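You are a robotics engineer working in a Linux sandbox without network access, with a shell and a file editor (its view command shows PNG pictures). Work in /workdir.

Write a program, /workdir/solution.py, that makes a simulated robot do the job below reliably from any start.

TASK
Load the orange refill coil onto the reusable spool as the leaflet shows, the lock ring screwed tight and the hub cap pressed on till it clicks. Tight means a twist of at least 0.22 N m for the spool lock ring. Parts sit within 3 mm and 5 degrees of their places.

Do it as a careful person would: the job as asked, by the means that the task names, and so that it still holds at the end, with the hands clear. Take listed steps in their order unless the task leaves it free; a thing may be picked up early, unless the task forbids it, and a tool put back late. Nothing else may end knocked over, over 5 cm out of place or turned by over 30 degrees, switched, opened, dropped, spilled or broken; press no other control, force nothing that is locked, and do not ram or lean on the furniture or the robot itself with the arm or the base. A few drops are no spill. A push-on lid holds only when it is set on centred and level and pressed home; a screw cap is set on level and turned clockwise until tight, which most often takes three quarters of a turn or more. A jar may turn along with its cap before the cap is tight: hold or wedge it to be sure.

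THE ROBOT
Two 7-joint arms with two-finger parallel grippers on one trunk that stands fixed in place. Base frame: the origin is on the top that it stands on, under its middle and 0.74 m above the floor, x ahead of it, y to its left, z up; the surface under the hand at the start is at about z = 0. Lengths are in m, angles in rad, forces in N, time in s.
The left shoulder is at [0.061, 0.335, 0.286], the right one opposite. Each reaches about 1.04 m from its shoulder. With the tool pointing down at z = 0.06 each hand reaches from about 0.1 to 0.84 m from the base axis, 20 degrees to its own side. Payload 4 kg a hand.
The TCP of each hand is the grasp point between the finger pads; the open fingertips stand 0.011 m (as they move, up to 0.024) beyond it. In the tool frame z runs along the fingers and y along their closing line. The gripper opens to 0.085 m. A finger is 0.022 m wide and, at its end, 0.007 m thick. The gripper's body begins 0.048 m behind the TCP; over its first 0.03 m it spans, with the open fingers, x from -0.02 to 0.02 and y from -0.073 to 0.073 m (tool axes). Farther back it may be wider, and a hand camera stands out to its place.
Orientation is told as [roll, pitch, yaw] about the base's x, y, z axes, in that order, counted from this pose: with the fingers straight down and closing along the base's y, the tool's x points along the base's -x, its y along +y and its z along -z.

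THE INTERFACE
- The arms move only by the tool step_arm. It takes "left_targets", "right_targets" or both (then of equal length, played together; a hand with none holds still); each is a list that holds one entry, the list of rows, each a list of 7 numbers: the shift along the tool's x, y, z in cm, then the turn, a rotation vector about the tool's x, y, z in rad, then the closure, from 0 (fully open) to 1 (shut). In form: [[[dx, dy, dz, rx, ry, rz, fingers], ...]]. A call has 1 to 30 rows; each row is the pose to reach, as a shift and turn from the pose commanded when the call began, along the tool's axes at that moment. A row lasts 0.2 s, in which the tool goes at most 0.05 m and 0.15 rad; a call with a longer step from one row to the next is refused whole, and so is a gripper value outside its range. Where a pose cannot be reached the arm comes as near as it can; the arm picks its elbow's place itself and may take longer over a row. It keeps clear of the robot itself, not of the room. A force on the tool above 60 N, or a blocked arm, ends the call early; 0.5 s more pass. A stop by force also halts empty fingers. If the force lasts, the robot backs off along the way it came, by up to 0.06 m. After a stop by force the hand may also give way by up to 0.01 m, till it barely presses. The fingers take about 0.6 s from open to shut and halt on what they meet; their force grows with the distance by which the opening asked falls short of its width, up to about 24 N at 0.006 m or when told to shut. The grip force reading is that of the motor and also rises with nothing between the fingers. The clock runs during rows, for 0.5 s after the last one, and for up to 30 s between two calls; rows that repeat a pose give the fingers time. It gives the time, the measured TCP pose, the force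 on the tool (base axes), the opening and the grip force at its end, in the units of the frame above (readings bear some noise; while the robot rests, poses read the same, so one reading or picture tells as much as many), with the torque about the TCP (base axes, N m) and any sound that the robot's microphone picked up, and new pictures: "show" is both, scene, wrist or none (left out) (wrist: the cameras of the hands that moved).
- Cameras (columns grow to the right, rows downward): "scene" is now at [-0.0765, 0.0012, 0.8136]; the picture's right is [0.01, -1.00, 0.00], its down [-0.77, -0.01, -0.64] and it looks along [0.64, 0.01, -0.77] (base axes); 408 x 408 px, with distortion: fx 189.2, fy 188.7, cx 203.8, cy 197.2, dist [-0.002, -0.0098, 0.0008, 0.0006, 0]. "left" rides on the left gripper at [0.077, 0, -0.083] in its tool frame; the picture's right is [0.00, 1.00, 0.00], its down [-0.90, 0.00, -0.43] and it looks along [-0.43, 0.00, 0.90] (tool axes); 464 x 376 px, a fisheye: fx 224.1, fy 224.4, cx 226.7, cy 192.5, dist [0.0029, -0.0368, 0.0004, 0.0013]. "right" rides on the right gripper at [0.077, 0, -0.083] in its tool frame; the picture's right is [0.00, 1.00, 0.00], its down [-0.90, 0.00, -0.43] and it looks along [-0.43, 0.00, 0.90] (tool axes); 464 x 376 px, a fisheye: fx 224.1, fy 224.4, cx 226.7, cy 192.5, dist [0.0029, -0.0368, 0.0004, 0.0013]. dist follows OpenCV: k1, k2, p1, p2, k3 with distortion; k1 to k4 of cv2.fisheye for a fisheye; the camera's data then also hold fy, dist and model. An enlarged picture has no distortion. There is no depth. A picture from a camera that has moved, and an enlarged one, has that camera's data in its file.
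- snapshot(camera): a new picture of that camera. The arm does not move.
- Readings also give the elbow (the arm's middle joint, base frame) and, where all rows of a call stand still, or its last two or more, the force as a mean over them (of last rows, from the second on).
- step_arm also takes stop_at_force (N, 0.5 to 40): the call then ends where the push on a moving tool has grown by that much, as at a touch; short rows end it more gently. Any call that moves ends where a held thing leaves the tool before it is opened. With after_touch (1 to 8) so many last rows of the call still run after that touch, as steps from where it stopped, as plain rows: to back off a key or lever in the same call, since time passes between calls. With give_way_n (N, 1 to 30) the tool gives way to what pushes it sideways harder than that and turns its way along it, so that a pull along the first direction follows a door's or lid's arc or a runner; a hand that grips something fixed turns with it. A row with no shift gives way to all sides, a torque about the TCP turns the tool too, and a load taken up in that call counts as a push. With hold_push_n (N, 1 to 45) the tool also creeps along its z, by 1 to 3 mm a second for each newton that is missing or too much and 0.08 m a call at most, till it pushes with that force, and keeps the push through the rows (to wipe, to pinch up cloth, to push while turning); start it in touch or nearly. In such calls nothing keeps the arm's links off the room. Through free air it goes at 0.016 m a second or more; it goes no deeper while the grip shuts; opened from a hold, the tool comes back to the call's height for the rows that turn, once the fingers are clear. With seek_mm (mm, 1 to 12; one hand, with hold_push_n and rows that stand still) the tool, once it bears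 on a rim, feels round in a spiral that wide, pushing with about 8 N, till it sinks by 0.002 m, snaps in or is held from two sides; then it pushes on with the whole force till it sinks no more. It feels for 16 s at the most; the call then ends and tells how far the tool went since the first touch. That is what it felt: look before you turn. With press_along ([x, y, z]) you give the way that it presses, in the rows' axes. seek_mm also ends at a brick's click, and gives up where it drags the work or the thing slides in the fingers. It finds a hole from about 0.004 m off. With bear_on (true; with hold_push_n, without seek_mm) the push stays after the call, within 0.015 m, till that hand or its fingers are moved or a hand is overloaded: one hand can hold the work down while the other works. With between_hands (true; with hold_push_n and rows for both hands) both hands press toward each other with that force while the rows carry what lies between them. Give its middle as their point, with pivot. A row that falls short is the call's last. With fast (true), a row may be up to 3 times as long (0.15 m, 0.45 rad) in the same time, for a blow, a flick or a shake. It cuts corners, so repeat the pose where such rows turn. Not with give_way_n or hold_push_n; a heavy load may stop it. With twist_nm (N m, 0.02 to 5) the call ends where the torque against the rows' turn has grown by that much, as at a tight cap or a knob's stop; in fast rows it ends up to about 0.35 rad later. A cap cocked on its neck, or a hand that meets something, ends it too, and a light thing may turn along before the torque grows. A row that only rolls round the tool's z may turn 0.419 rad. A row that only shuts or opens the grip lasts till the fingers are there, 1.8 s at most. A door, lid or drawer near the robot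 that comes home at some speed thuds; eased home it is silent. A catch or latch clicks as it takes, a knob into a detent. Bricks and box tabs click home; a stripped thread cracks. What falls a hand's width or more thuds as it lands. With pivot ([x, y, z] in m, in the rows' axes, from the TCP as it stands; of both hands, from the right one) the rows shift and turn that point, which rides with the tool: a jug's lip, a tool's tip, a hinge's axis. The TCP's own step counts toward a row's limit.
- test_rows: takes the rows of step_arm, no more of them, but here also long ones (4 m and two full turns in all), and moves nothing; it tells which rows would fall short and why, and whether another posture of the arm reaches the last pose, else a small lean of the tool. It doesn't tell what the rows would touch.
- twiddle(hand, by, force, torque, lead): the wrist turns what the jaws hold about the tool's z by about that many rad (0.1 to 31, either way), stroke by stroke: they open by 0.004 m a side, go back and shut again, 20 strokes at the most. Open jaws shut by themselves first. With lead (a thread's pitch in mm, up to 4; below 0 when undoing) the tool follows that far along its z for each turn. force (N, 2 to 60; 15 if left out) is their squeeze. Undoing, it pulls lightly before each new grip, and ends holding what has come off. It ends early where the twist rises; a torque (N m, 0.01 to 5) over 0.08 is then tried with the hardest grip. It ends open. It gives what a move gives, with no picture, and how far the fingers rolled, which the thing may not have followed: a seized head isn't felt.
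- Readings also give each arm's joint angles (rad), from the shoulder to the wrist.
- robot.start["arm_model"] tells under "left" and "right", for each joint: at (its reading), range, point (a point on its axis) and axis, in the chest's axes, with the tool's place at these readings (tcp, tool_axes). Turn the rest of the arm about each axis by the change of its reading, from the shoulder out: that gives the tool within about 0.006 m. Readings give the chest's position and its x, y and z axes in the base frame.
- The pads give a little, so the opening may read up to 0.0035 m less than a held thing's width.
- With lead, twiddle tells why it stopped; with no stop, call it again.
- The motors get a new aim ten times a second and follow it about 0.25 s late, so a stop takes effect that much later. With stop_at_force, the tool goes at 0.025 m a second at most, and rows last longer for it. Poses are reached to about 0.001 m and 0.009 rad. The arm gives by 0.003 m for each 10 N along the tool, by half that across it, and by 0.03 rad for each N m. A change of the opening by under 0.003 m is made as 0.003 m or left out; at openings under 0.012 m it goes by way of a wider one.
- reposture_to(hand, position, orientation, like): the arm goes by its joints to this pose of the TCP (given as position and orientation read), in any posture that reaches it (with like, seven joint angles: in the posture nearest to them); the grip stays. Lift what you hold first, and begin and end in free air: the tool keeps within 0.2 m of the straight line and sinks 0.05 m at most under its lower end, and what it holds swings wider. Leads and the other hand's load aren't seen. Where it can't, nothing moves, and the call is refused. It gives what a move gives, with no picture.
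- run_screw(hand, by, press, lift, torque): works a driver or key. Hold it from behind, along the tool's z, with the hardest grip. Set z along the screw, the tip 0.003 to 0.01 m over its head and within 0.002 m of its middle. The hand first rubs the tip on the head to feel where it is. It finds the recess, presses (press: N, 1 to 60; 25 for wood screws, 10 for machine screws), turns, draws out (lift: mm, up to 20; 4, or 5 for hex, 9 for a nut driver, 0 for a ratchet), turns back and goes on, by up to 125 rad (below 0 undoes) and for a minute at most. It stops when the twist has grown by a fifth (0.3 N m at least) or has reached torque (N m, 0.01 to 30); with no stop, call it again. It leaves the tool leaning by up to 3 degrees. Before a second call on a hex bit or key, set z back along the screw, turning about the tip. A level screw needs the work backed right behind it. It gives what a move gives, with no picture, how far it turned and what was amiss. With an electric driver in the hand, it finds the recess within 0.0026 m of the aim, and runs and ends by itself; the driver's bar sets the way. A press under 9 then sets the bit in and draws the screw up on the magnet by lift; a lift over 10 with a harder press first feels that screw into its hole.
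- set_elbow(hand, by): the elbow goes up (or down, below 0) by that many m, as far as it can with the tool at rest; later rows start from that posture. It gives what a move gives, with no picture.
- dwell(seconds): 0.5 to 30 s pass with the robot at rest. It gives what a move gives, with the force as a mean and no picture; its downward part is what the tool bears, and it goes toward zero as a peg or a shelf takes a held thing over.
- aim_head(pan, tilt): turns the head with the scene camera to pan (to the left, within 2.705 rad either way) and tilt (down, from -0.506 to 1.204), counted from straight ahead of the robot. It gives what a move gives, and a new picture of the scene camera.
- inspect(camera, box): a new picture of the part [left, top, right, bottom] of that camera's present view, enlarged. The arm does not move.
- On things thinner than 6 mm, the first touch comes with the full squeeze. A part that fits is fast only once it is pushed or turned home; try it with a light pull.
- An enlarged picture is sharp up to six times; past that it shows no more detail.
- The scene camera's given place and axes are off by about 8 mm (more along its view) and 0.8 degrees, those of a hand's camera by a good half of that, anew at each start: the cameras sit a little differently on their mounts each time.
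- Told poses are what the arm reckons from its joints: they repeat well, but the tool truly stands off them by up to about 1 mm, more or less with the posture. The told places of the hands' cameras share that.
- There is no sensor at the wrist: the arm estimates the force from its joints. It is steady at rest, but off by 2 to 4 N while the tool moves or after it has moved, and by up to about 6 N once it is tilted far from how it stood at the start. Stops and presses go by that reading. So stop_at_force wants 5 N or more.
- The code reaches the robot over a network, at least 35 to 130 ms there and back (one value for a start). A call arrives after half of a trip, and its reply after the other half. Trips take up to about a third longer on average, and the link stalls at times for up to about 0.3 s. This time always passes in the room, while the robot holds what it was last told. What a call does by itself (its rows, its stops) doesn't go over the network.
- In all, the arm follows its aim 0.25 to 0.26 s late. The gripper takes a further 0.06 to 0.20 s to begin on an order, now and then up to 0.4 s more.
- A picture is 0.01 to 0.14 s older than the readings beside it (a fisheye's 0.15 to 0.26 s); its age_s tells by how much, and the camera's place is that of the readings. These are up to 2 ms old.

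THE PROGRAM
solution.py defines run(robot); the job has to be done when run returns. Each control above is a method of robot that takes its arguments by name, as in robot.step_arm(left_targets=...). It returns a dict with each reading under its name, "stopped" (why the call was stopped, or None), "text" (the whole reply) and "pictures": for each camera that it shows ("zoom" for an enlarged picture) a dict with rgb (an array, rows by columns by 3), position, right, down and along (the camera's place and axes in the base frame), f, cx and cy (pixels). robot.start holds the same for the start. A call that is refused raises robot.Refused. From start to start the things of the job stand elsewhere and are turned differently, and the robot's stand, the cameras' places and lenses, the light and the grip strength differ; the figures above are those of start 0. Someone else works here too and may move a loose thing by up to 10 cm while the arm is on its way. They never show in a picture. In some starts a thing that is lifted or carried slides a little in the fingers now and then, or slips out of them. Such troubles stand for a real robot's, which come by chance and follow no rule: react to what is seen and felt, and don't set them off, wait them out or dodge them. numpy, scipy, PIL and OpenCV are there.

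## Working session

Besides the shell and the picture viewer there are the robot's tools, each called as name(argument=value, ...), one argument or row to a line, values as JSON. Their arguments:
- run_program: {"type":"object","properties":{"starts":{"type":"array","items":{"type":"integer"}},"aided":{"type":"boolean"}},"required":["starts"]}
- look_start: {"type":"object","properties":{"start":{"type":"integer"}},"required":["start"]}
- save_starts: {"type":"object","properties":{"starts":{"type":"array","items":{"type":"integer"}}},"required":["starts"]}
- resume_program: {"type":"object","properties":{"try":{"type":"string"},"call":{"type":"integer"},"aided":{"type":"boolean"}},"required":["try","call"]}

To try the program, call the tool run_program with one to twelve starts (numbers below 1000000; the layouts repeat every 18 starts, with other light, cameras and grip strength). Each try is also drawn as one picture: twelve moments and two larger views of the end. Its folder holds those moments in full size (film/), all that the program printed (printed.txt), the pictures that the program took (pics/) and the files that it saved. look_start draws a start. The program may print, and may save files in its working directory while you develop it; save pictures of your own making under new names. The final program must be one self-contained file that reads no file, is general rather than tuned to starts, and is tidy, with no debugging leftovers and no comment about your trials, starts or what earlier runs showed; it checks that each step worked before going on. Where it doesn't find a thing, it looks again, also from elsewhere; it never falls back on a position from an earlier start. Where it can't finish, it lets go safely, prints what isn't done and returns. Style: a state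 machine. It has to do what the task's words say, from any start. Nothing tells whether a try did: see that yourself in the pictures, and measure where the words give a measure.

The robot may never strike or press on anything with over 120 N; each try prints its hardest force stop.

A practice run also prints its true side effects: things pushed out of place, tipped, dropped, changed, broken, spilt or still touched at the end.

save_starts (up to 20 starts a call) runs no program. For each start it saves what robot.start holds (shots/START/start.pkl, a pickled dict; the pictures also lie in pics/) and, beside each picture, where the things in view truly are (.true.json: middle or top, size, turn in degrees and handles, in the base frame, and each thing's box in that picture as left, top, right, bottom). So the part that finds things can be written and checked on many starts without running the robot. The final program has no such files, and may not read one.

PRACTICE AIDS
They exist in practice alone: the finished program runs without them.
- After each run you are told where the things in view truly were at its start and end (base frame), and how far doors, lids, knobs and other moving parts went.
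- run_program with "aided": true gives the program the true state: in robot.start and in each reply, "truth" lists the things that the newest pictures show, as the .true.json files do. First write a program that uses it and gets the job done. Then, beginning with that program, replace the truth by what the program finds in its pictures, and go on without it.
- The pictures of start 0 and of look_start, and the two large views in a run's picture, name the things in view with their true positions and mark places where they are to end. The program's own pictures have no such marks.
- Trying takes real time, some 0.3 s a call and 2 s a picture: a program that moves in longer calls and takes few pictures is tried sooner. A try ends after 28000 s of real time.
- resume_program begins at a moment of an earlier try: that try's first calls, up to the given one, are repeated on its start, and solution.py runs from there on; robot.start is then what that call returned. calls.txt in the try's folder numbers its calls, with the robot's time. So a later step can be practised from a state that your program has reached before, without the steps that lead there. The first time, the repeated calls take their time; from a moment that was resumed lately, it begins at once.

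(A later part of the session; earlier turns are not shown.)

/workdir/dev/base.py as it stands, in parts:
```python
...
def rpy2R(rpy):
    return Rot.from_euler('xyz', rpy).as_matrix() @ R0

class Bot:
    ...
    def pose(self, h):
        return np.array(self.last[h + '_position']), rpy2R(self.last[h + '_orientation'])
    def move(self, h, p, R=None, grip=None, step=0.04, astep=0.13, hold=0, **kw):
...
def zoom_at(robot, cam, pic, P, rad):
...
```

View /workdir/pics/m2.png

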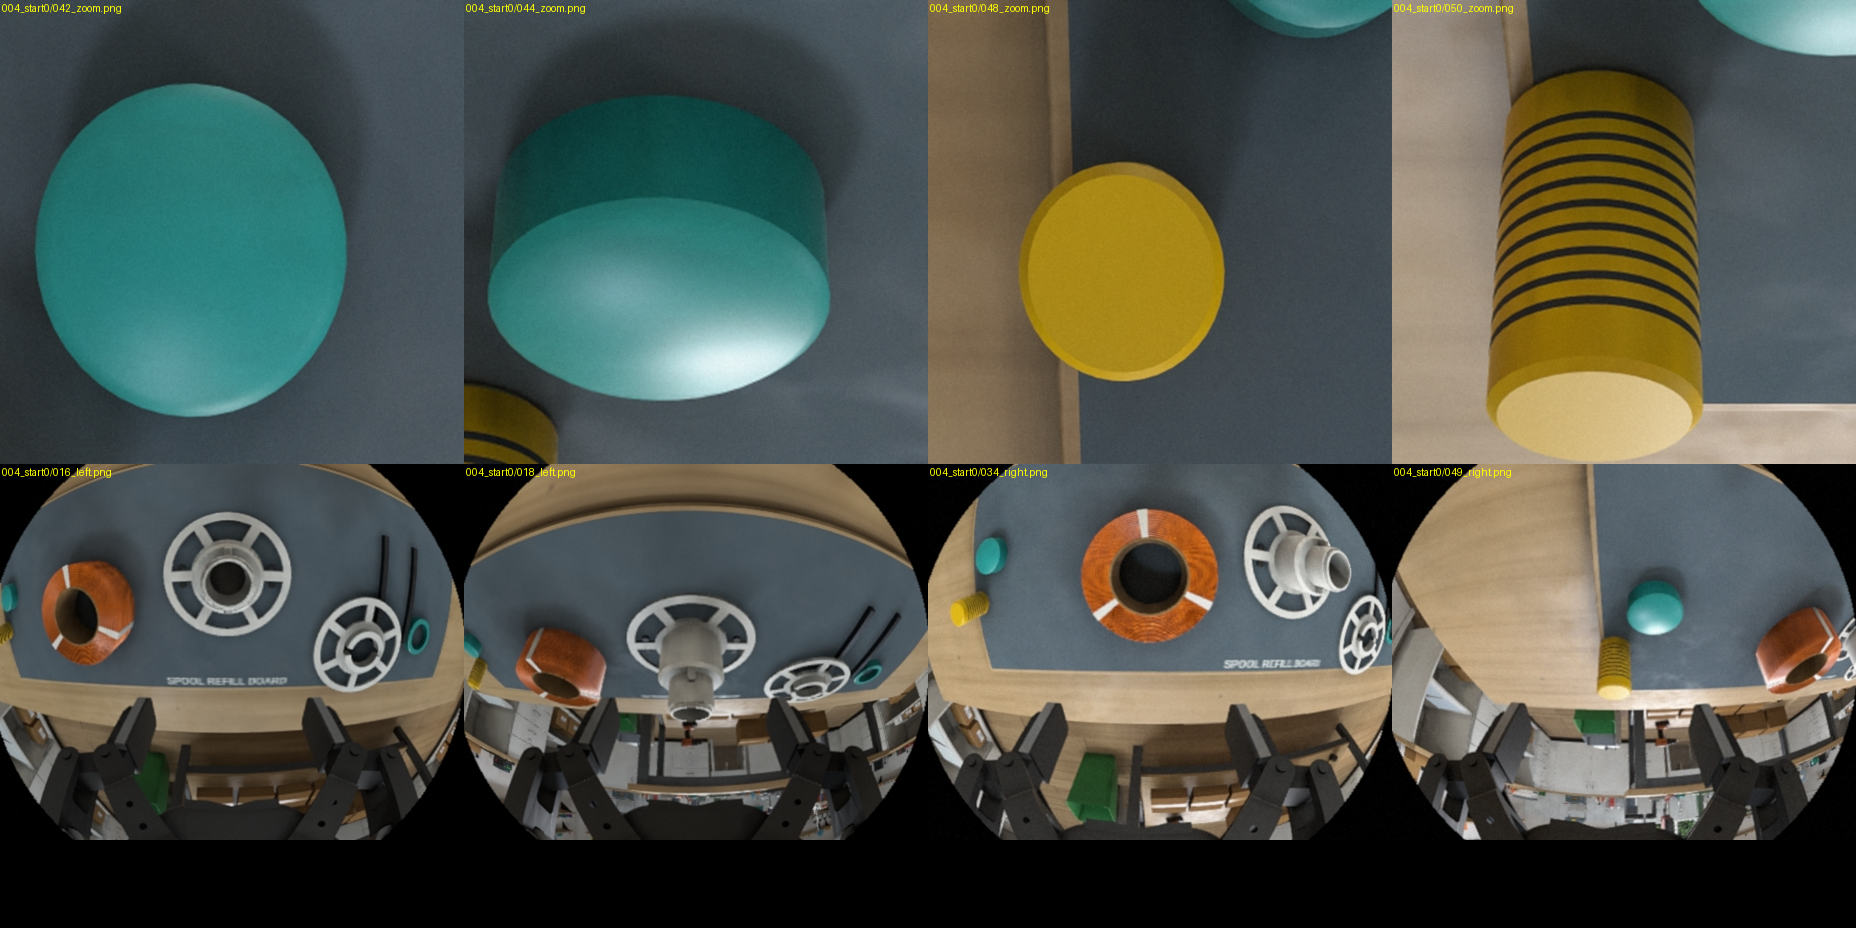

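```bash
cd /workdir; python3 - <<'EOF'
import pickle
for s in range(18):
    d=pickle.load(open(f'shots/{s}/start.pkl','rb'))
    p=d['pictures']
    print(s,d['left_position'],d['left_orientation'],d['right_position'],d['right_orientation'],d['chest position'],d['head pan, tilt'],p['scene']['position'],p['scene']['f'],p['left']['f'],p['right']['f'],p['left']['rgb'].shape)
import numpy as np
from scipy.spatial.transform import Rotation as Rot
for s in range(0,18,3):
    d=pickle.load(open(f'shots/{s}/start.pkl','rb'))
    for h in ('left','right'):
        R=Rot.from_euler('xyz',d[h+'_orientation']).as_matrix()@np.diag([-1,1,-1])
        p=d['pictures'][h]
        print(s,h,np.round(R.T@(p['position']-d[h+'_position']),4),np.round(R.T@p['along'],3),p['cx'],p['cy'],p['dist'],d[h+'_joint angles'])
EOF
cat dev/base.py > solution.py; cat >> solution.py <<'EOF'
import pickle
def run(robot):
    b = Bot(robot)
    T = {t['name']: np.array(t['centre']) for t in robot.start['truth']}
    data = []
    def shot(h, name, pos, R, rad, P=None):
        P = T[name] if P is None else P
        r = b.move(h, pos, R, hold=3, show='wrist')
        if 'out of reach' in r['text']:
            print(name, 'out of reach'); b.cmd[h] = b.pose(h)
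        z = zoom_at(robot, h, r['pictures'][h], P, rad)
        if z: data.append(dict(hand=h, name=name, pic=z['pictures']['zoom'], wide=r['pictures'][h], pose=b.pose(h), cmd=b.cmd[h], q=r[h + '_joint angles']))
    B = T['reusable spool body']
    for h in ('left', 'right'):
        for yaw in (0, 1.57, 3.14, 4.71):
            shot(h, 'reusable spool body', [B[0], B[1], 0.15], rpy2R([0, 0, yaw]), 0.075)
        b.move(h, [B[0], B[1], 0.15], rpy2R([0, 0, 3.14]))
        b.move(h, [B[0], B[1], 0.15], rpy2R([0, 0, 1.57]))
        shot(h, 'reusable spool body', [B[0] + 0.06, B[1], 0.12], rpy2R([0, 0, 0]), 0.03, B + [0, 0, 0.03])
        shot(h, 'reusable spool body', [B[0] - 0.05, B[1], 0.12], rpy2R([0, -0.4, 0]), 0.075)
        s = 1 if h == 'left' else -1
        if h == 'right':
            b.move(h, [B[0], B[1], 0.17], rpy2R([0, 0, 1.57]))
            shot(h, 'reusable spool body', [B[0] - 0.02, B[1] - 0.07, 0.075], Rot.from_euler('z', 1.57).as_matrix() @ rpy2R([0, -0.9, 0]), 0.045)
            shot(h, 'reusable spool body', [B[0], B[1] - 0.07, 0.075], Rot.from_euler('z', 1.57).as_matrix() @ rpy2R([0, -0.9, 0]), 0.025, B + [0, 0, 0.022])
            b.move(h, [B[0], B[1] - 0.07, 0.17], rpy2R([0, 0, 1.57]))
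            names = (('filament refill coil', 0.07), ('spool hub cap', 0.03), ('desiccant capsule', 0.035))
        else:
            names = (('spool top flange', 0.075), ('spool lock ring', 0.04))
        for name, rad in names:
            P = T[name]
            for yaw in (0, 1.57, 3.14):
                shot(h, name, [P[0], P[1], 0.13], rpy2R([0, 0, yaw]), rad)
            b.move(h, [P[0], P[1], 0.15], rpy2R([0, 0, 1.57]))
        b.move(h, [0.45, 0.35 * s, 0.25], rpy2R([0, 0, 0]))
    pickle.dump(data, open('data.pkl', 'wb'))
EOF
```

```text
0 [0.4481, 0.1046, 0.2934] [0.0, -0.002, 0.0] [0.4989, -0.3356, 0.2451] [-0.003, -0.003, 0.002] [0.0, 0.0002, 0.2857] [0.014, 0.876] [-0.0765  0.0012  0.8136] 189.2 224.1 224.1 (376, 464, 3)
1 [0.4366, 0.1452, 0.2832] [0.0, 0.0, 0.002] [0.4081, -0.2115, 0.3704] [0.0, -0.002, 0.002] [-0.0, 0.0003, 0.2859] [-0.005, 0.96] [-8.190e-02 -5.000e-04  8.068e-01] 184.5 224.1 224.1 (376, 464, 3)
2 [0.4577, 0.0359, 0.3723] [0.0, 0.002, 0.0] [0.3935, -0.2387, 0.3217] [0.0, -0.002, -0.002] [0.0, 0.0001, 0.2857] [-0.084, 0.749] [-0.0696 -0.0075  0.8247] 225.0 224.1 224.1 (376, 464, 3)
3 [0.4483, 0.1021, 0.2663] [0.0, 0.0, 0.0] [0.4511, -0.3038, 0.2685] [-0.001, -0.002, -0.001] [0.0, 0.0001, 0.2857] [-0.192, 0.735] [-0.0704 -0.0175  0.8259] 221.2 224.1 224.1 (376, 464, 3)
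4 [0.4307, 0.16, 0.2735] [0.0, 0.0, 0.002] [0.426, -0.1735, 0.323] [0.0, -0.004, -0.002] [-0.0002, -0.0002, 0.2857] [0.122, 0.679] [-0.0669  0.0114  0.831 ] 195.2 224.1 224.1 (376, 464, 3)
5 [0.4463, 0.1102, 0.307] [0.002, -0.002, 0.002] [0.4805, -0.2545, 0.334] [0.0, 0.0, 0.0] [-0.0001, 0.0001, 0.2857] [0.035, 0.777] [-0.0709  0.0031  0.8222] 210.4 224.1 224.1 (376, 464, 3)
6 [0.4314, 0.1593, 0.3093] [0.0, 0.0, 0.0] [0.4924, -0.2294, 0.2631] [0.0, 0.0, 0.0] [0.0002, -0.0001, 0.2857] [-0.133, 0.895] [-0.0784 -0.0109  0.8119] 210.7 224.1 224.1 (376, 464, 3)
7 [0.4498, 0.0981, 0.2758] [0.0, 0.0, 0.002] [0.4053, -0.2178, 0.3531] [0.0, -0.001, 0.0] [-0.0, 0.0002, 0.2857] [-0.079, 0.904] [-0.0785 -0.0064  0.8113] 215.5 224.1 224.1 (376, 464, 3)
8 [0.4557, 0.0622, 0.372] [0.0, 0.0, 0.002] [0.5247, -0.4409, 0.3125] [0.0, -0.002, 0.002] [-0.0, 0.0001, 0.2856] [-0.199, 1.004] [-0.0865 -0.0149  0.8034] 208.7 224.1 224.1 (376, 464, 3)
9 [0.4251, 0.1757, 0.339] [0.0, 0.0, 0.002] [0.4816, -0.2523, 0.3328] [0.0, -0.002, 0.0] [-0.0, -0.0001, 0.2858] [0.019, 1.093] [-0.0917  0.0012  0.797 ] 201.9 224.1 224.1 (376, 464, 3)
10 [0.4366, 0.1443, 0.2934] [0.0, 0.0, 0.0] [0.4792, -0.2574, 0.3333] [0.0, -0.002, 0.0] [0.0, -0.0001, 0.286] [0.065, 0.916] [-0.0792  0.0052  0.8103] 209.8 224.1 224.1 (376, 464, 3)
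11 [0.3654, 0.0903, 0.3662] [0.0, 0.0, 0.0] [0.4828, -0.3205, 0.3024] [0.0, -0.002, -0.002] [-0.0, -0.0002, 0.2857] [-0.068, 0.675] [-0.0662 -0.0064  0.8315] 189.6 224.1 224.1 (376, 464, 3)
12 [0.438, 0.1402, 0.3187] [0.0, 0.0, 0.0] [0.4053, -0.2189, 0.3508] [0.0, -0.002, 0.0] [-0.0001, 0.0001, 0.2858] [-0.115, 0.852] [-0.0755 -0.0098  0.8156] 223.6 224.1 224.1 (376, 464, 3)
13 [0.412, 0.2057, 0.3608] [0.0, 0.0, 0.0] [0.4216, -0.1844, 0.3152] [0.002, 0.0, 0.0] [-0.0002, 0.0001, 0.2858] [0.089, 0.876] [-0.0768  0.0074  0.8137] 210.5 224.1 224.1 (376, 464, 3)
14 [0.4384, 0.1381, 0.3052] [0.0, -0.002, 0.0] [0.4915, -0.2306, 0.2918] [0.0, 0.0, 0.0] [0.0, -0.0001, 0.2859] [-0.026, 0.922] [-0.0794 -0.0021  0.8098] 225.0 224.1 224.1 (376, 464, 3)
15 [0.4412, 0.1291, 0.2905] [0.0, 0.0, 0.0] [0.3755, -0.2654, 0.3195] [0.0, 0.0, 0.0] [0.0002, -0.0, 0.2857] [0.003, 0.976] [-8.290e-02  3.000e-04  8.056e-01] 180.3 224.1 224.1 (376, 464, 3)
16 [0.4356, 0.1483, 0.2825] [0.0, 0.0, 0.002] [0.4284, -0.1657, 0.325] [0.0, 0.0, 0.002] [-0.0001, -0.0001, 0.2857] [0.021, 0.962] [-0.0819  0.0016  0.8068] 182.3 224.1 224.1 (376, 464, 3)
17 [0.4197, 0.1876, 0.3051] [0.0, 0.0, 0.0] [0.4183, -0.1911, 0.3196] [0.001, -0.002, 0.0] [0.0, -0.0, 0.2858] [-0.019, 0.874] [-0.0764 -0.0016  0.8138] 185.2 224.1 224.1 (376, 464, 3)
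0 left [ 0.076  -0.0008 -0.0828] [-0.43  -0.001  0.903] 226.7 192.5 [ 0.0029 -0.0368  0.0004  0.0013] [0.168, 0.401, -0.531, 1.459, 0.204, 1.335, 2.431]
0 right [ 0.0763 -0.0002 -0.0828] [-0.432 -0.001  0.902] 226.7 192.5 [ 0.0029 -0.0368  0.0004  0.0013] [-0.665, 0.572, -1.047, 1.592, 0.518, 1.274, 2.679]
3 left [ 0.0757  0.0014 -0.0827] [-0.428  0.001  0.904] 226.7 192.5 [ 0.0029 -0.0368  0.0004  0.0013] [0.216, 0.414, -0.461, 1.517, 0.19, 1.257, 2.438]
3 right [ 0.0766  0.0006 -0.0833] [-0.428 -0.     0.904] 226.7 192.5 [ 0.0029 -0.0368  0.0004  0.0013] [-0.81, 0.724, -1.55, 1.686, 0.731, 1.471, 2.318]
6 left [ 0.078   0.0016 -0.0827] [-0.429  0.     0.903] 226.7 192.5 [ 0.0029 -0.0368  0.0004  0.0013] [-0.185, 0.363, -0.867, 1.543, 0.281, 1.367, 2.433]
6 right [ 0.0773  0.0005 -0.0834] [-0.429  0.     0.903] 226.7 192.5 [ 0.0029 -0.0368  0.0004  0.0013] [-0.375, 0.527, -0.953, 1.534, 0.438, 1.307, 2.513]
9 left [ 0.078  -0.0012 -0.083 ] [-0.431  0.     0.903] 226.7 192.5 [ 0.0029 -0.0368  0.0004  0.0013] [-0.023, 0.25, -0.548, 1.506, 0.131, 1.422, 2.611]
9 right [ 0.077  -0.0007 -0.0832] [-0.43   0.001  0.903] 226.7 192.5 [ 0.0029 -0.0368  0.0004  0.0013] [-0.522, 0.501, -1.15, 1.415, 0.456, 1.511, 2.536]
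12 left [ 0.0765 -0.0019 -0.0825] [-0.431  0.     0.902] 226.7 192.5 [ 0.0029 -0.0368  0.0004  0.0013] [0.15, 0.309, -0.431, 1.482, 0.129, 1.379, 2.552]
12 right [ 0.0767 -0.0006 -0.0836] [-0.431 -0.     0.902] 226.7 192.5 [ 0.0029 -0.0368  0.0004  0.0013] [-0.639, 0.346, -1.3, 1.56, 0.335, 1.489, 2.466]
15 left [ 0.0754  0.0002 -0.0831] [-0.429  0.002  0.903] 226.7 192.5 [ 0.0029 -0.0368  0.0004  0.0013] [0.141, 0.353, -0.482, 1.524, 0.166, 1.306, 2.501]
15 right [ 0.0763  0.0004 -0.0833] [-0.429  0.002  0.903] 226.7 192.5 [ 0.0029 -0.0368  0.0004  0.0013] [-0.977, 0.346, -1.531, 1.751, 0.351, 1.389, 2.525]
```

run_program(
  starts=[6],
  aided=true,
)

```text
start 6: the program ran to its end; ended at 138 s after 71 calls; force stops 0; side effects: none; picture: runs/005_start6/film.png
truly, at the start (base frame, m): filament refill coil middle [0.549, -0.162, 0.03], turned 161.0 degrees; spool top flange middle [0.644, 0.182, 0.016], turned -88.0 degrees; desiccant capsule middle [0.534, -0.268, 0.035], turned 63.0 degrees; spool lock ring middle [0.487, 0.147, 0.015], turned -6.0 degrees; spool hub cap middle [0.477, -0.359, 0.018], turned 171.0 degrees; spool refill leaflet middle [0.245, 0.03, 0.133], turned 90.0 degrees; reusable spool body middle [0.51, 0.03, 0.048], turned 90.0 degrees; spool refill board middle [0.51, 0.03, 0.009], turned 90.0 degrees
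truly, at the end (base frame, m): filament refill coil middle [0.549, -0.162, 0.03], turned 161.0 degrees; spool top flange middle [0.644, 0.182, 0.016], turned -88.0 degrees; desiccant capsule middle [0.534, -0.268, 0.035], turned 63.0 degrees; spool lock ring middle [0.487, 0.147, 0.015], turned -6.0 degrees; spool hub cap middle [0.477, -0.359, 0.018], turned 171.0 degrees; reusable spool body middle [0.51, 0.03, 0.048], turned 90.0 degrees; spool refill board middle [0.51, 0.03, 0.009], turned 90.0 degrees; spool refill leaflet middle [0.245, 0.03, 0.133], turned 90.0 degrees
reusable spool body out of reach
reusable spool body out of reach
reusable spool body out of reach
```

```bash
cd /workdir; ls runs/005_start6 ; python3 - <<'EOF'
import pickle, numpy as np
from PIL import Image, ImageDraw
from scipy.spatial.transform import Rotation as Rot
np.set_printoptions(precision=4,suppress=True,linewidth=200)
D=pickle.load(open('runs/005_start6/data.pkl','rb'))
W=Image.new('RGB',(8*232,5*232))
for i,d in enumerate(D):
    p,R=d['pose']; pic=d['pic']; w=d['wide']
    C=np.array([pic['right'],pic['down'],pic['along']]).T
    e=Rot.from_matrix(d['cmd'][1].T@R).as_rotvec()
    print(i,d['hand'][0],d['name'][-8:],R.T@(pic['position']-p),R.T@(w['position']-p),R.T@pic['along'],(p-d['cmd'][0]),e,pic['f'],d['q'][-1])
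    im=Image.fromarray(pic['rgb']).resize((232,232),Image.LANCZOS); ImageDraw.Draw(im).text((2,2),str(i),fill=(255,255,0))
    W.paste(im,((i%8)*232,(i//8)*232))
W.save('pics/m.png')
EOF
```

```text
calls.txt
data.pkl
film
film.png
pics
printed.txt
solution.py
0 l ool body [ 0.0779  0.0014 -0.0826] [ 0.0779  0.0014 -0.0826] [-0.4294  0.0002  0.9031] [-0.0001 -0.0003 -0.0002] [0. 0. 0.] 567.9 2.164
1 l ool body [ 0.0757  0.0009 -0.0827] [ 0.0757  0.0009 -0.0827] [-0.4311  0.0015  0.9023] [-0.0005  0.0002  0.0003] [-0.002  0.002 -0.002] 560.4 0.812
2 l ool body [ 0.0755 -0.0015 -0.0828] [ 0.0755 -0.0015 -0.0828] [-0.4312 -0.0007  0.9022] [ 0.0001 -0.0006  0.0003] [0. 0. 0.] 560.4 -0.539
3 l ool body [ 0.078  -0.0011 -0.0826] [ 0.078  -0.0011 -0.0826] [-0.4304 -0.0005  0.9026] [ 0.0001  0.     -0.0004] [ 0.     -0.003   0.0028] 566.7 -1.887
4 l ool body [ 0.0777  0.0012 -0.0826] [ 0.0777  0.0012 -0.0826] [-0.4294  0.0006  0.9031] [-0.      0.0001  0.    ] [ 0.     0.    -0.002] 820.7 2.253
5 l ool body [ 0.0779  0.0013 -0.0831] [ 0.0779  0.0013 -0.0831] [-0.4295  0.0001  0.9031] [-0.0008  0.0001  0.0006] [ 0.005 -0.001  0.   ] 540.9 1.587
6 l p flange [ 0.0778  0.0014 -0.0828] [ 0.0778  0.0014 -0.0828] [-0.4282 -0.0003  0.9037] [-0.0007  0.      0.0001] [ 0.002 -0.002 -0.005] 595.0 2.602
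7 l p flange [ 0.0756  0.0012 -0.083 ] [ 0.0756  0.0012 -0.0829] [-0.43    0.0009  0.9028] [0.0003 0.0002 0.0002] [-0.002 -0.     0.001] 587.2 1.218
8 l p flange [ 0.0756 -0.001  -0.0826] [ 0.0756 -0.001  -0.0827] [-0.4313 -0.0021  0.9022] [-0.0002 -0.0003  0.0002] [ 0.003 -0.002 -0.002] 585.9 -0.169
9 l ock ring [ 0.0778  0.0015 -0.0829] [ 0.0778  0.0015 -0.083 ] [-0.4284 -0.0002  0.9036] [ 0.0001 -0.0001 -0.0006] [-0.     0.003  0.001] 1168.1 2.337
10 l ock ring [ 0.0754  0.001  -0.0829] [ 0.0754  0.001  -0.0829] [-0.4298  0.0019  0.903 ] [ 0.0001  0.0002 -0.0001] [-0.001 -0.002 -0.003] 1162.8 1.042
11 l ock ring [ 0.0761 -0.0012 -0.0831] [ 0.0761 -0.0012 -0.0831] [-0.4316 -0.001   0.902 ] [ 0.0002  0.     -0.0001] [-0.002  0.002  0.004] 1164.5 -0.267
12 r ool body [ 0.0773  0.0003 -0.0831] [ 0.0773  0.0004 -0.0831] [-0.4287  0.0001  0.9034] [-0.0004  0.      0.0001] [0. 0. 0.] 567.1 2.072
13 r ool body [ 0.0764  0.0008 -0.0832] [ 0.0764  0.0008 -0.0832] [-0.4299  0.      0.9029] [0. 0. 0.] [0. 0. 0.] 566.2 3.06
14 r ool body [ 0.0764  0.0007 -0.0832] [ 0.0763  0.0007 -0.0832] [-0.4294  0.0013  0.9031] [0. 0. 0.] [0. 0. 0.] 562.5 3.06
15 r ool body [ 0.0774 -0.0006 -0.0833] [ 0.0774 -0.0006 -0.0833] [-0.4306 -0.0008  0.9026] [-0.0003 -0.0004 -0.0004] [ 0.003  -0.     -0.0042] 565.8 0.227
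16 r ool body [ 0.0775  0.0007 -0.0833] [ 0.0775  0.0008 -0.0832] [-0.4294  0.0001  0.903 ] [0. 0. 0.] [0. 0. 0.] 850.0 -3.056
17 r ool body [ 0.0774  0.0005 -0.0832] [ 0.0774  0.0004 -0.0832] [-0.4293  0.0002  0.9031] [ 0.0008  0.     -0.0001] [ 0.0036 -0.005   0.0037] 534.1 -2.958
18 r ool body [ 0.0764  0.0002 -0.0826] [ 0.0764  0.0002 -0.0826] [-0.4306  0.0007  0.9025] [ 0.0002  0.0003 -0.    ] [0.0019 0.001  0.0031] 860.6 -0.487
19 r ool body [ 0.0765  0.0003 -0.0829] [ 0.0765  0.0003 -0.0829] [-0.4304  0.0012  0.9027] [0.0004 0.0005 0.0001] [0.0019 0.001  0.0031] 1526.3 -0.522
20 r ill coil [ 0.0774  0.0004 -0.0829] [ 0.0774  0.0004 -0.0829] [-0.4297  0.0005  0.903 ] [-0.0003  0.0002  0.0005] [0.005 0.002 0.002] 608.3 -2.595
21 r ill coil [ 0.0762  0.0006 -0.083 ] [ 0.0762  0.0006 -0.083 ] [-0.4298  0.0006  0.903 ] [0.     0.     0.0009] [ 0.    -0.002  0.003] 605.9 -1.087
22 r ill coil [ 0.076  -0.0003 -0.0832] [ 0.076  -0.0003 -0.0833] [-0.4323 -0.0015  0.9017] [0.0006 0.0002 0.0004] [-0.002 -0.     0.   ] 605.9 0.361
23 r  hub cap [ 0.0774  0.0007 -0.083 ] [ 0.0774  0.0007 -0.083 ] [-0.4293  0.0006  0.9032] [-0.0007  0.0003  0.0008] [ 0.002 -0.003  0.004] 1567.1 -1.983
24 r  hub cap [ 0.0763  0.0006 -0.0831] [ 0.0763  0.0006 -0.0831] [-0.4308  0.0008  0.9024] [-0.0005  0.      0.0007] [-0.     0.002  0.003] 1563.9 -0.545
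25 r  hub cap [ 0.0764 -0.0006 -0.0829] [ 0.0764 -0.0006 -0.0829] [-0.432  -0.0006  0.9018] [-0.0003  0.0003  0.0012] [-0.002 -0.     0.004] 1560.7 0.808
26 r  capsule [ 0.0778  0.0006 -0.0831] [ 0.0778  0.0006 -0.083 ] [-0.4294 -0.0004  0.9031] [-0.0002 -0.      0.0003] [ 0.002 -0.003  0.   ] 1240.4 -2.29
27 r  capsule [ 0.0763  0.0008 -0.0832] [ 0.0763  0.0008 -0.0833] [-0.4301  0.0005  0.9028] [0.     0.     0.0005] [-0.001  0.    -0.001] 1248.5 -0.808
28 r  capsule [ 0.0759 -0.0004 -0.0831] [ 0.0759 -0.0005 -0.0831] [-0.432   0.0003  0.9019] [0.     0.0002 0.0003] [ 0.    -0.     0.004] 1248.5 0.613
```

View /workdir/pics/m.png

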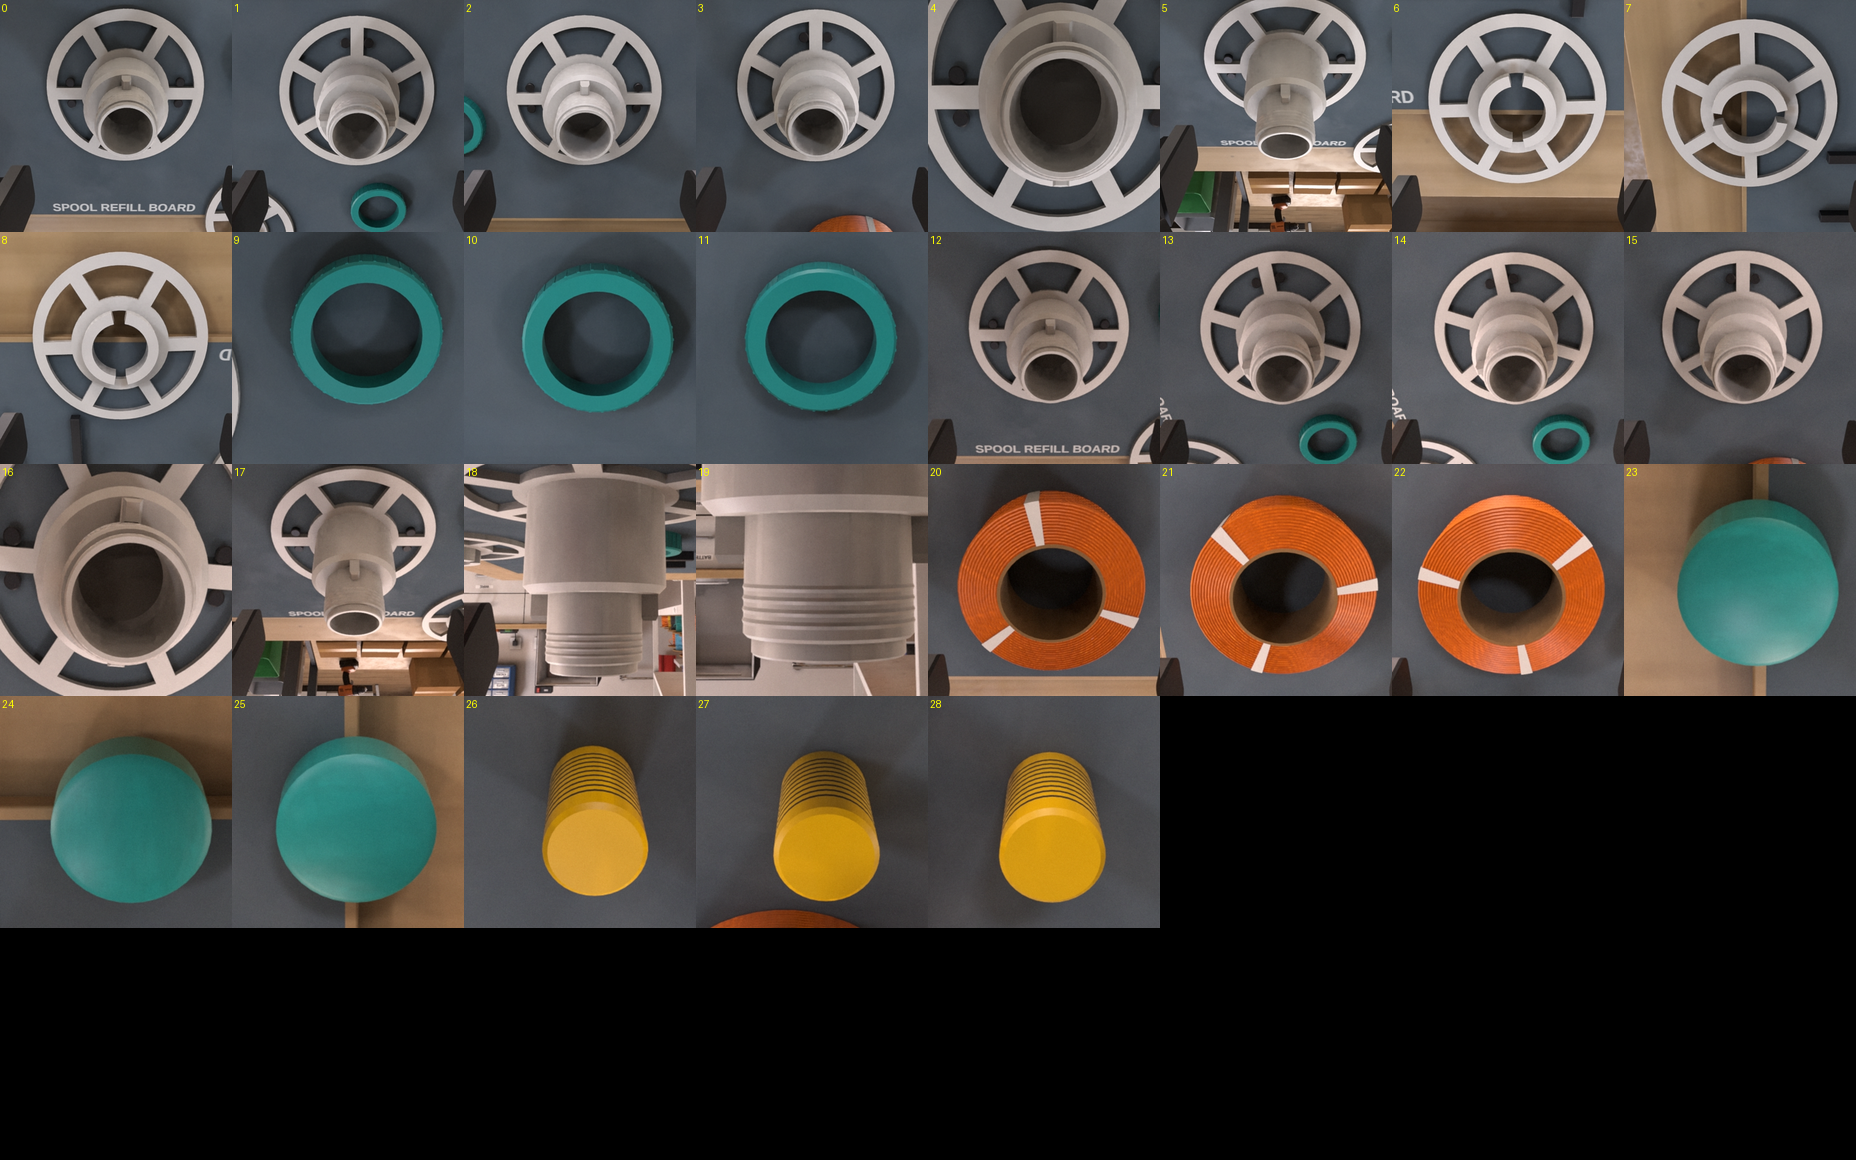

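```bash
cd /workdir; cat > dev/meas.py <<'EOF'
import pickle, numpy as np, cv2
from PIL import Image, ImageDraw
from scipy.spatial.transform import Rotation as Rot
from scipy.optimize import least_squares
from scipy.ndimage import map_coordinates, gaussian_filter
np.set_printoptions(precision=4,suppress=True,linewidth=200)
MP=np.array([0.0767,0,-0.083]); a=np.arcsin(0.4304)
MR=np.array([[0,1,0],[-np.cos(a),0,-np.sin(a)],[-np.sin(a),0,np.cos(a)]]).T
def cam(d,m,mode='tool'):
    pic=d['pic']; C=np.array([pic['right'],pic['down'],pic['along']]).T
    p,R=d['pose']
    if mode=='tool': C=R@MR; c=p+R@MP
    elif mode=='mix': c=p+C@MR.T@MP
    else: c=pic['position']
    return c+C@MR.T@m[:3], C@Rot.from_rotvec(m[3:]).as_matrix()
def proj(d,m,P,mode):
    c,C=cam(d,m,mode); q=(P-c)@C; pic=d['pic']
    return pic['f']*q[...,:2]/q[...,2:]+[pic['cx'],pic['cy']]
def circ(r,z,ang): return np.stack([r*np.cos(ang),r*np.sin(ang),0*ang+z],-1)
def hidden(P,c,r,z0,z1):
    t=np.linspace(0,1,30)[:,None]*(z1-z0)+z0
    s=(t-P[:,2])/(c[2]-P[:,2])
    xy=P[None,:,:2]+s[...,None]*(c[:2]-P[:,:2])[None]
    return ((np.hypot(xy[...,0],xy[...,1])<r)&(s>0.002)).any(0)
def search(g,uv,n,L):
    s=np.arange(-L,L+.01,0.5)
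    pts=uv[:,None]+s[None,:,None]*n[:,None]
    v=map_coordinates(g,[pts[...,1],pts[...,0]],order=1,mode='nearest')
    gr=v[:,:-2]-v[:,2:]
    k=gr[:,1:-1].argmax(1)+1; i=np.arange(len(k))
    a,b,c=gr[i,k-1],gr[i,k],gr[i,k+1]
    off=s[k+1]+0.5*np.clip(0.5*(a-c)/(a-2*b+c-1e-9),-1,1)
    return uv+off[:,None]*n,b
EOF
cat > dev/m1.py <<'EOF'
from meas import *
import sys
D=pickle.load(open('../runs/005_start6/data.pkl','rb'))
ang=np.arange(180)*np.pi/90
def model(g):
    Ro,Ri,w,rb,zt,zp=g
    P=[circ(Ro,zp,ang)];N=[circ(1,0,ang)];T=[circ(1,0,ang+np.pi/2)]
    am=ang[np.abs((np.degrees(ang)+30)%60-30)>9]
    P+=[circ(Ri,zp,am)];N+=[-circ(1,0,am)];T+=[circ(1,0,am+np.pi/2)]
    for k in range(6):
        e=circ(1,0,np.array(k*np.pi/3));n=circ(1,0,np.array(k*np.pi/3+np.pi/2))
        for s in(-1,1):
            r=np.linspace(0.036,0.054,8)[:,None]
            P+=[r*e+s*w*n+[0,0,zp]];N+=[0*r+s*n];T+=[0*r+e]
    n0=sum(len(p) for p in P)
    P+=[circ(rb,zt,ang)];N+=[-circ(1,0,ang)];T+=[circ(1,0,ang+np.pi/2)]
    return np.vstack(P),np.vstack(N),np.vstack(T)
def world(x,P): return P@(Rot.from_rotvec([x[3],x[4],0])*Rot.from_rotvec([0,0,x[5]])).as_matrix().T+x[:3]
out=[]
for hand,idx in(('left',[0,1,2,3,4,5]),('right',[12,13,15,16,17])):
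  for mode in ('tool','mix','cam'):
    V=[D[i] for i in idx]
    x=np.r_[0.51,0.03,0.009,0,0,np.pi/2,np.zeros(6),0.066,0.056,0.005,0.016,0.078,0.004]
    for L in (25,18,12,8,5,3,3):
        P,N,T=model(x[12:]); obs=[]
        for d in V:
            c,C=cam(d,x[6:12],mode)
            cl=(c-x[:3])@Rot.from_rotvec([0,0,x[5]]).as_matrix()
            vis=~(hidden(P,cl,0.029,0.004,0.046)|hidden(P,cl,0.021,0.046,0.0785))|(P[:,2]>0.07)
            uv=proj(d,x[6:12],world(x,P),mode); t=proj(d,x[6:12],world(x,P+1e-4*T),mode)-uv; o=proj(d,x[6:12],world(x,P+1e-4*N),mode)-uv
            n=np.c_[t[:,1],-t[:,0]]; n/=np.linalg.norm(n,axis=1)[:,None]; n*=np.sign((n*o).sum(1))[:,None]
            vis&=(uv>L).all(1)&(uv<463-L).all(1)
            g=gaussian_filter(d['pic']['rgb'].astype(float).mean(2),1.0)
            q,s=search(g,uv,n,L); vis&=s>3
            obs.append((vis,q[vis],n[vis]))
        free=[0,1,5,6,7,8,9,10,11] if L>8 else [0,1,3,4,5,6,7,8,9,10,11,13,14,15,16]
        def res(y):
            z=x.copy(); z[free]=y; P=model(z[12:])[0]
            return np.concatenate([((proj(d,z[6:12],world(z,P[v]),mode)-q)*n).sum(1) for d,(v,q,n) in zip(V,obs)])
        r=least_squares(res,x[free],loss='cauchy',f_scale=max(0.5,L/6),x_scale=1e-3); x[free]=r.x
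    print(hand,mode,'pose',x[:6],'mount',x[6:12],'geom',x[12:],'med',np.median(np.abs(r.fun)).round(3))
    if mode=='mix':
        pickle.dump(x,open(f'cal_{hand}.pkl','wb'))
        for d in V[:4]:
            im=Image.fromarray(d['pic']['rgb']); dr=ImageDraw.Draw(im)
            for u in proj(d,x[6:12],world(x,model(x[12:])[0]),mode): dr.point(tuple(u),fill=(255,0,0))
            out.append(im)
W=Image.new('RGB',(464*4,464*2))
for i,im in enumerate(out): W.paste(im,((i%4)*464,(i//4)*464))
W.save('../pics/m.png')
EOF
cd dev; time python3 m1.py
```

```text
left tool pose [ 0.51    0.0301  0.009  -0.0005  0.0003  1.5707] mount [-0.0009 -0.0032 -0.0101 -0.0042 -0.0071 -0.0002] geom [0.066  0.0578 0.0051 0.0159 0.0779 0.004 ] med 0.207
left mix pose [ 0.5098  0.0301  0.009  -0.0001  0.0013  1.5718] mount [-0.0009 -0.0033 -0.0101 -0.0044 -0.0066 -0.0013] geom [0.066  0.0578 0.0051 0.0159 0.0779 0.004 ] med 0.2
left cam pose [0.5086 0.0315 0.009  0.0001 0.0009 1.5701] mount [-0.0005 -0.0031 -0.0103 -0.0062 -0.0075  0.0001] geom [0.066  0.0578 0.0052 0.0159 0.0776 0.004 ] med 0.176
right tool pose [0.51   0.0301 0.009  0.0006 0.0053 1.561 ] mount [ 0.003  -0.0034 -0.0028 -0.0019  0.0015  0.0074] geom [0.066  0.0576 0.0052 0.0158 0.078  0.004 ] med 0.307
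right mix pose [0.5098 0.0301 0.009  0.0001 0.0072 1.562 ] mount [ 0.0031 -0.0034 -0.0027 -0.0024  0.0013  0.0062] geom [0.066  0.0577 0.0052 0.0158 0.0779 0.004 ] med 0.282
right cam pose [ 0.5092  0.0304  0.009  -0.      0.0029  1.5685] mount [ 0.0032 -0.0039 -0.0024 -0.0043  0.0046  0.0009] geom [0.066  0.0576 0.0052 0.0158 0.0781 0.004 ] med 0.341
real	0m6.619s
user	0m11.417s
sys	0m0.172s
```

```bash
cd /workdir/dev; sed -e "s/for hand,idx in(.*/for hand,idx in(('left',[0,1,2,3]),('left',[0,1,2,3,4,5]),('right',[12,13,15]),('right',[12,14,15]),('right',[12,14,15,16]),('right',[12,15,16,17]),('right',[12,14,15,16,17])):/" -e "s/('tool','mix','cam')/('tool','mix')/" -e "s/print(hand,mode,/print(hand,idx,mode,/" -e "s/free=\[0,1,5,6,7,8,9,10,11\] if L>8 else .*/free=[0,1,5,6,7,8,9,10,11] if L>8 else [0,1,3,4,5,6,7,8,9,10,11,13,14,15]/" m1.py > m2.py; python3 m2.py; cat ../runs/005_start6/calls.txt | sed -n 25,45p | tr '\n' ';'
```

```text
left [0, 1, 2, 3] tool pose [ 0.51    0.0301  0.009  -0.0003  0.0005  1.5356] mount [-0.0009 -0.0006 -0.0101 -0.0039 -0.0223  0.0312] geom [0.066  0.0577 0.0052 0.0158 0.078  0.004 ] med 0.201
left [0, 1, 2, 3] mix pose [0.5099 0.0302 0.009  0.0001 0.0015 1.5402] mount [-0.0009 -0.0009 -0.0101 -0.0038 -0.0203  0.0271] geom [0.066  0.0577 0.0052 0.0158 0.078  0.004 ] med 0.193
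left [0, 1, 2, 3, 4, 5] tool pose [ 0.51    0.0301  0.009  -0.0005  0.0003  1.5707] mount [-0.001  -0.0032 -0.0102 -0.004  -0.0071 -0.0002] geom [0.066  0.0578 0.0051 0.0159 0.078  0.004 ] med 0.205
left [0, 1, 2, 3, 4, 5] mix pose [ 0.5098  0.0301  0.009  -0.0001  0.0012  1.5718] mount [-0.0009 -0.0033 -0.0102 -0.0041 -0.0066 -0.0012] geom [0.066  0.0578 0.0051 0.0159 0.078  0.004 ] med 0.197
right [12, 13, 15] tool pose [ 0.5102  0.0298  0.009  -0.0011  0.0007  1.4265] mount [ 0.0038  0.0077 -0.0024 -0.0076 -0.0571  0.129 ] geom [0.066  0.0577 0.0052 0.0158 0.078  0.004 ] med 0.238
right [12, 13, 15] mix pose [ 0.51    0.0298  0.009  -0.0012  0.0015  1.54  ] mount [ 0.0042 -0.0016 -0.0024 -0.0076 -0.0075  0.0266] geom [0.066  0.0577 0.0052 0.0158 0.078  0.004 ] med 0.226
right [12, 14, 15] tool pose [0.5099 0.03   0.009  0.0001 0.0007 1.3534] mount [ 0.003   0.0133 -0.0025 -0.0062 -0.0888  0.1952] geom [0.066  0.0577 0.0052 0.0158 0.078  0.004 ] med 0.078
right [12, 14, 15] mix pose [ 0.5097  0.0299  0.009  -0.0004  0.0022  1.3554] mount [ 0.003   0.0132 -0.0024 -0.0065 -0.0883  0.193 ] geom [0.066  0.0577 0.0052 0.0158 0.078  0.004 ] med 0.079
right [12, 14, 15, 16] tool pose [0.5098 0.0301 0.009  0.0001 0.001  1.5595] mount [ 0.0038 -0.0033 -0.0024 -0.0051  0.0006  0.0095] geom [0.066  0.0576 0.0052 0.0158 0.078  0.004 ] med 0.148
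right [12, 14, 15, 16] mix pose [ 0.5096  0.03    0.009  -0.0003  0.0026  1.5607] mount [ 0.004  -0.0034 -0.0024 -0.006   0.0006  0.0081] geom [0.066  0.0576 0.0052 0.0158 0.078  0.004 ] med 0.132
right [12, 15, 16, 17] tool pose [0.5097 0.0301 0.009  0.0015 0.0024 1.5603] mount [ 0.0037 -0.0033 -0.0027 -0.0042  0.0006  0.0078] geom [0.066  0.0576 0.0052 0.0158 0.078  0.004 ] med 0.213
right [12, 15, 16, 17] mix pose [0.5095 0.0301 0.009  0.001  0.0038 1.5609] mount [ 0.0039 -0.0033 -0.0027 -0.005   0.0004  0.0071] geom [0.066  0.0577 0.0052 0.0158 0.078  0.004 ] med 0.21
right [12, 14, 15, 16, 17] tool pose [0.5098 0.0301 0.009  0.0008 0.0009 1.5599] mount [ 0.0039 -0.0034 -0.0025 -0.0052  0.0007  0.0088] geom [0.066  0.0576 0.0052 0.0158 0.078  0.004 ] med 0.183
right [12, 14, 15, 16, 17] mix pose [0.5096 0.03   0.009  0.0004 0.0025 1.5606] mount [ 0.004  -0.0034 -0.0025 -0.0061  0.0007  0.0078] geom [0.066  0.0576 0.0052 0.0158 0.078  0.004 ] med 0.183
25 46.9 s inspect;26 50.6 s step_arm;27 50.7 s inspect;28 53.8 s step_arm;29 57.2 s step_arm;30 59.9 s step_arm;31 60.0 s inspect;32 63.5 s step_arm;33 63.5 s inspect;34 64.3 s step_arm;35 64.3 s inspect;36 70.1 s step_arm;37 70.1 s inspect;38 73.2 s step_arm;39 76.4 s step_arm;40 80.1 s step_arm;41 80.2 s inspect;42 82.1 s step_arm;43 82.2 s inspect;44 85.3 s step_arm;45 87.9 s step_arm;
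```

```bash
cd /workdir/dev; cat > m3.py <<'EOF'
from meas import *
D=pickle.load(open('../runs/005_start6/data.pkl','rb'))
M={'left':np.array([-0.001,-0.0032,-0.0102,-0.004,-0.0071,-0.0002]),'right':np.array([0.0039,-0.0034,-0.0025,-0.0052,0.0007,0.0088])}
def ortho(d,O,ex,ey,X,Y,ppm):
    xs=np.arange(X[0],X[1],1/ppm); ys=np.arange(Y[0],Y[1],1/ppm)
    gx,gy=np.meshgrid(xs,ys)
    P=np.array(O)+1e-3*(gx[...,None]*np.array(ex)+gy[...,None]*np.array(ey))
    uv=proj(d,M[d['hand']],P,'tool').astype(np.float32)
    im=Image.fromarray(cv2.remap(d['pic']['rgb'],uv[...,0],uv[...,1],cv2.INTER_CUBIC)); dr=ImageDraw.Draw(im)
    for x in range(int(X[0]),int(X[1])):
        u=(x-X[0])*ppm
        if x%5==0:
            dr.text((u+1,0),str(x),fill=(255,255,0))
            for y in range(int(Y[0]),int(Y[1])): dr.point((u,(y-Y[0])*ppm),fill=(255,0,0))
    for y in range(int(Y[0]),int(Y[1])):
        v=(y-Y[0])*ppm
        if y%5==0:
            dr.text((0,v),str(y),fill=(255,255,0))
            for x in range(int(X[0]),int(X[1])): dr.point(((x-X[0])*ppm,v),fill=(255,0,0))
    return im
if __name__=='__main__':
    B=[0.5098,0.0301,0.009]
    ims=[ortho(D[18],B,[1,0,0],[0,0,1],(-35,35),(0,85),10),ortho(D[19],B,[1,0,0],[0,0,1],(-28,28),(38,85),18)]
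    W=Image.new('RGB',(700+1008,850)); W.paste(ims[0],(0,0)); W.paste(ims[1],(700,0)); W.save('../pics/m.png')
    print(cam(D[18],M['right'])[0]-B,cam(D[19],M['right'])[0]-B)
    F=[0.644,0.182,0.023]
    ims=[ortho(D[6],F,[0,1,0],[1,0,0],(-32,32),(-32,32),9),ortho(D[4],[0.51,0.0301,0.009+0.056],[0,1,0],[1,0,0],(-32,32),(-32,32),9),ortho(D[9],[0.487,0.147,0.021],[0,1,0],[1,0,0],(-32,32),(-32,32),9),
      ortho(D[20],[0.549,-0.162,0.051],[0,1,0],[1,0,0],(-64,64),(-64,64),4.5),ortho(D[23],[0.477,-0.359,0.027],[0,1,0],[1,0,0],(-32,32),(-32,32),9),ortho(D[26],[0.534,-0.268,0.061],[0,1,0],[1,0,0],(-32,32),(-32,32),9)]
    W=Image.new('RGB',(576*3,576*2))
    for i,im in enumerate(ims): W.paste(im,((i%3)*576,(i//3)*576))
    W.save('../pics/m2.png')
EOF
python3 m3.py
```

```text
[-0.0167 -0.1869  0.0561] [ 0.0035 -0.1867  0.0562]
```

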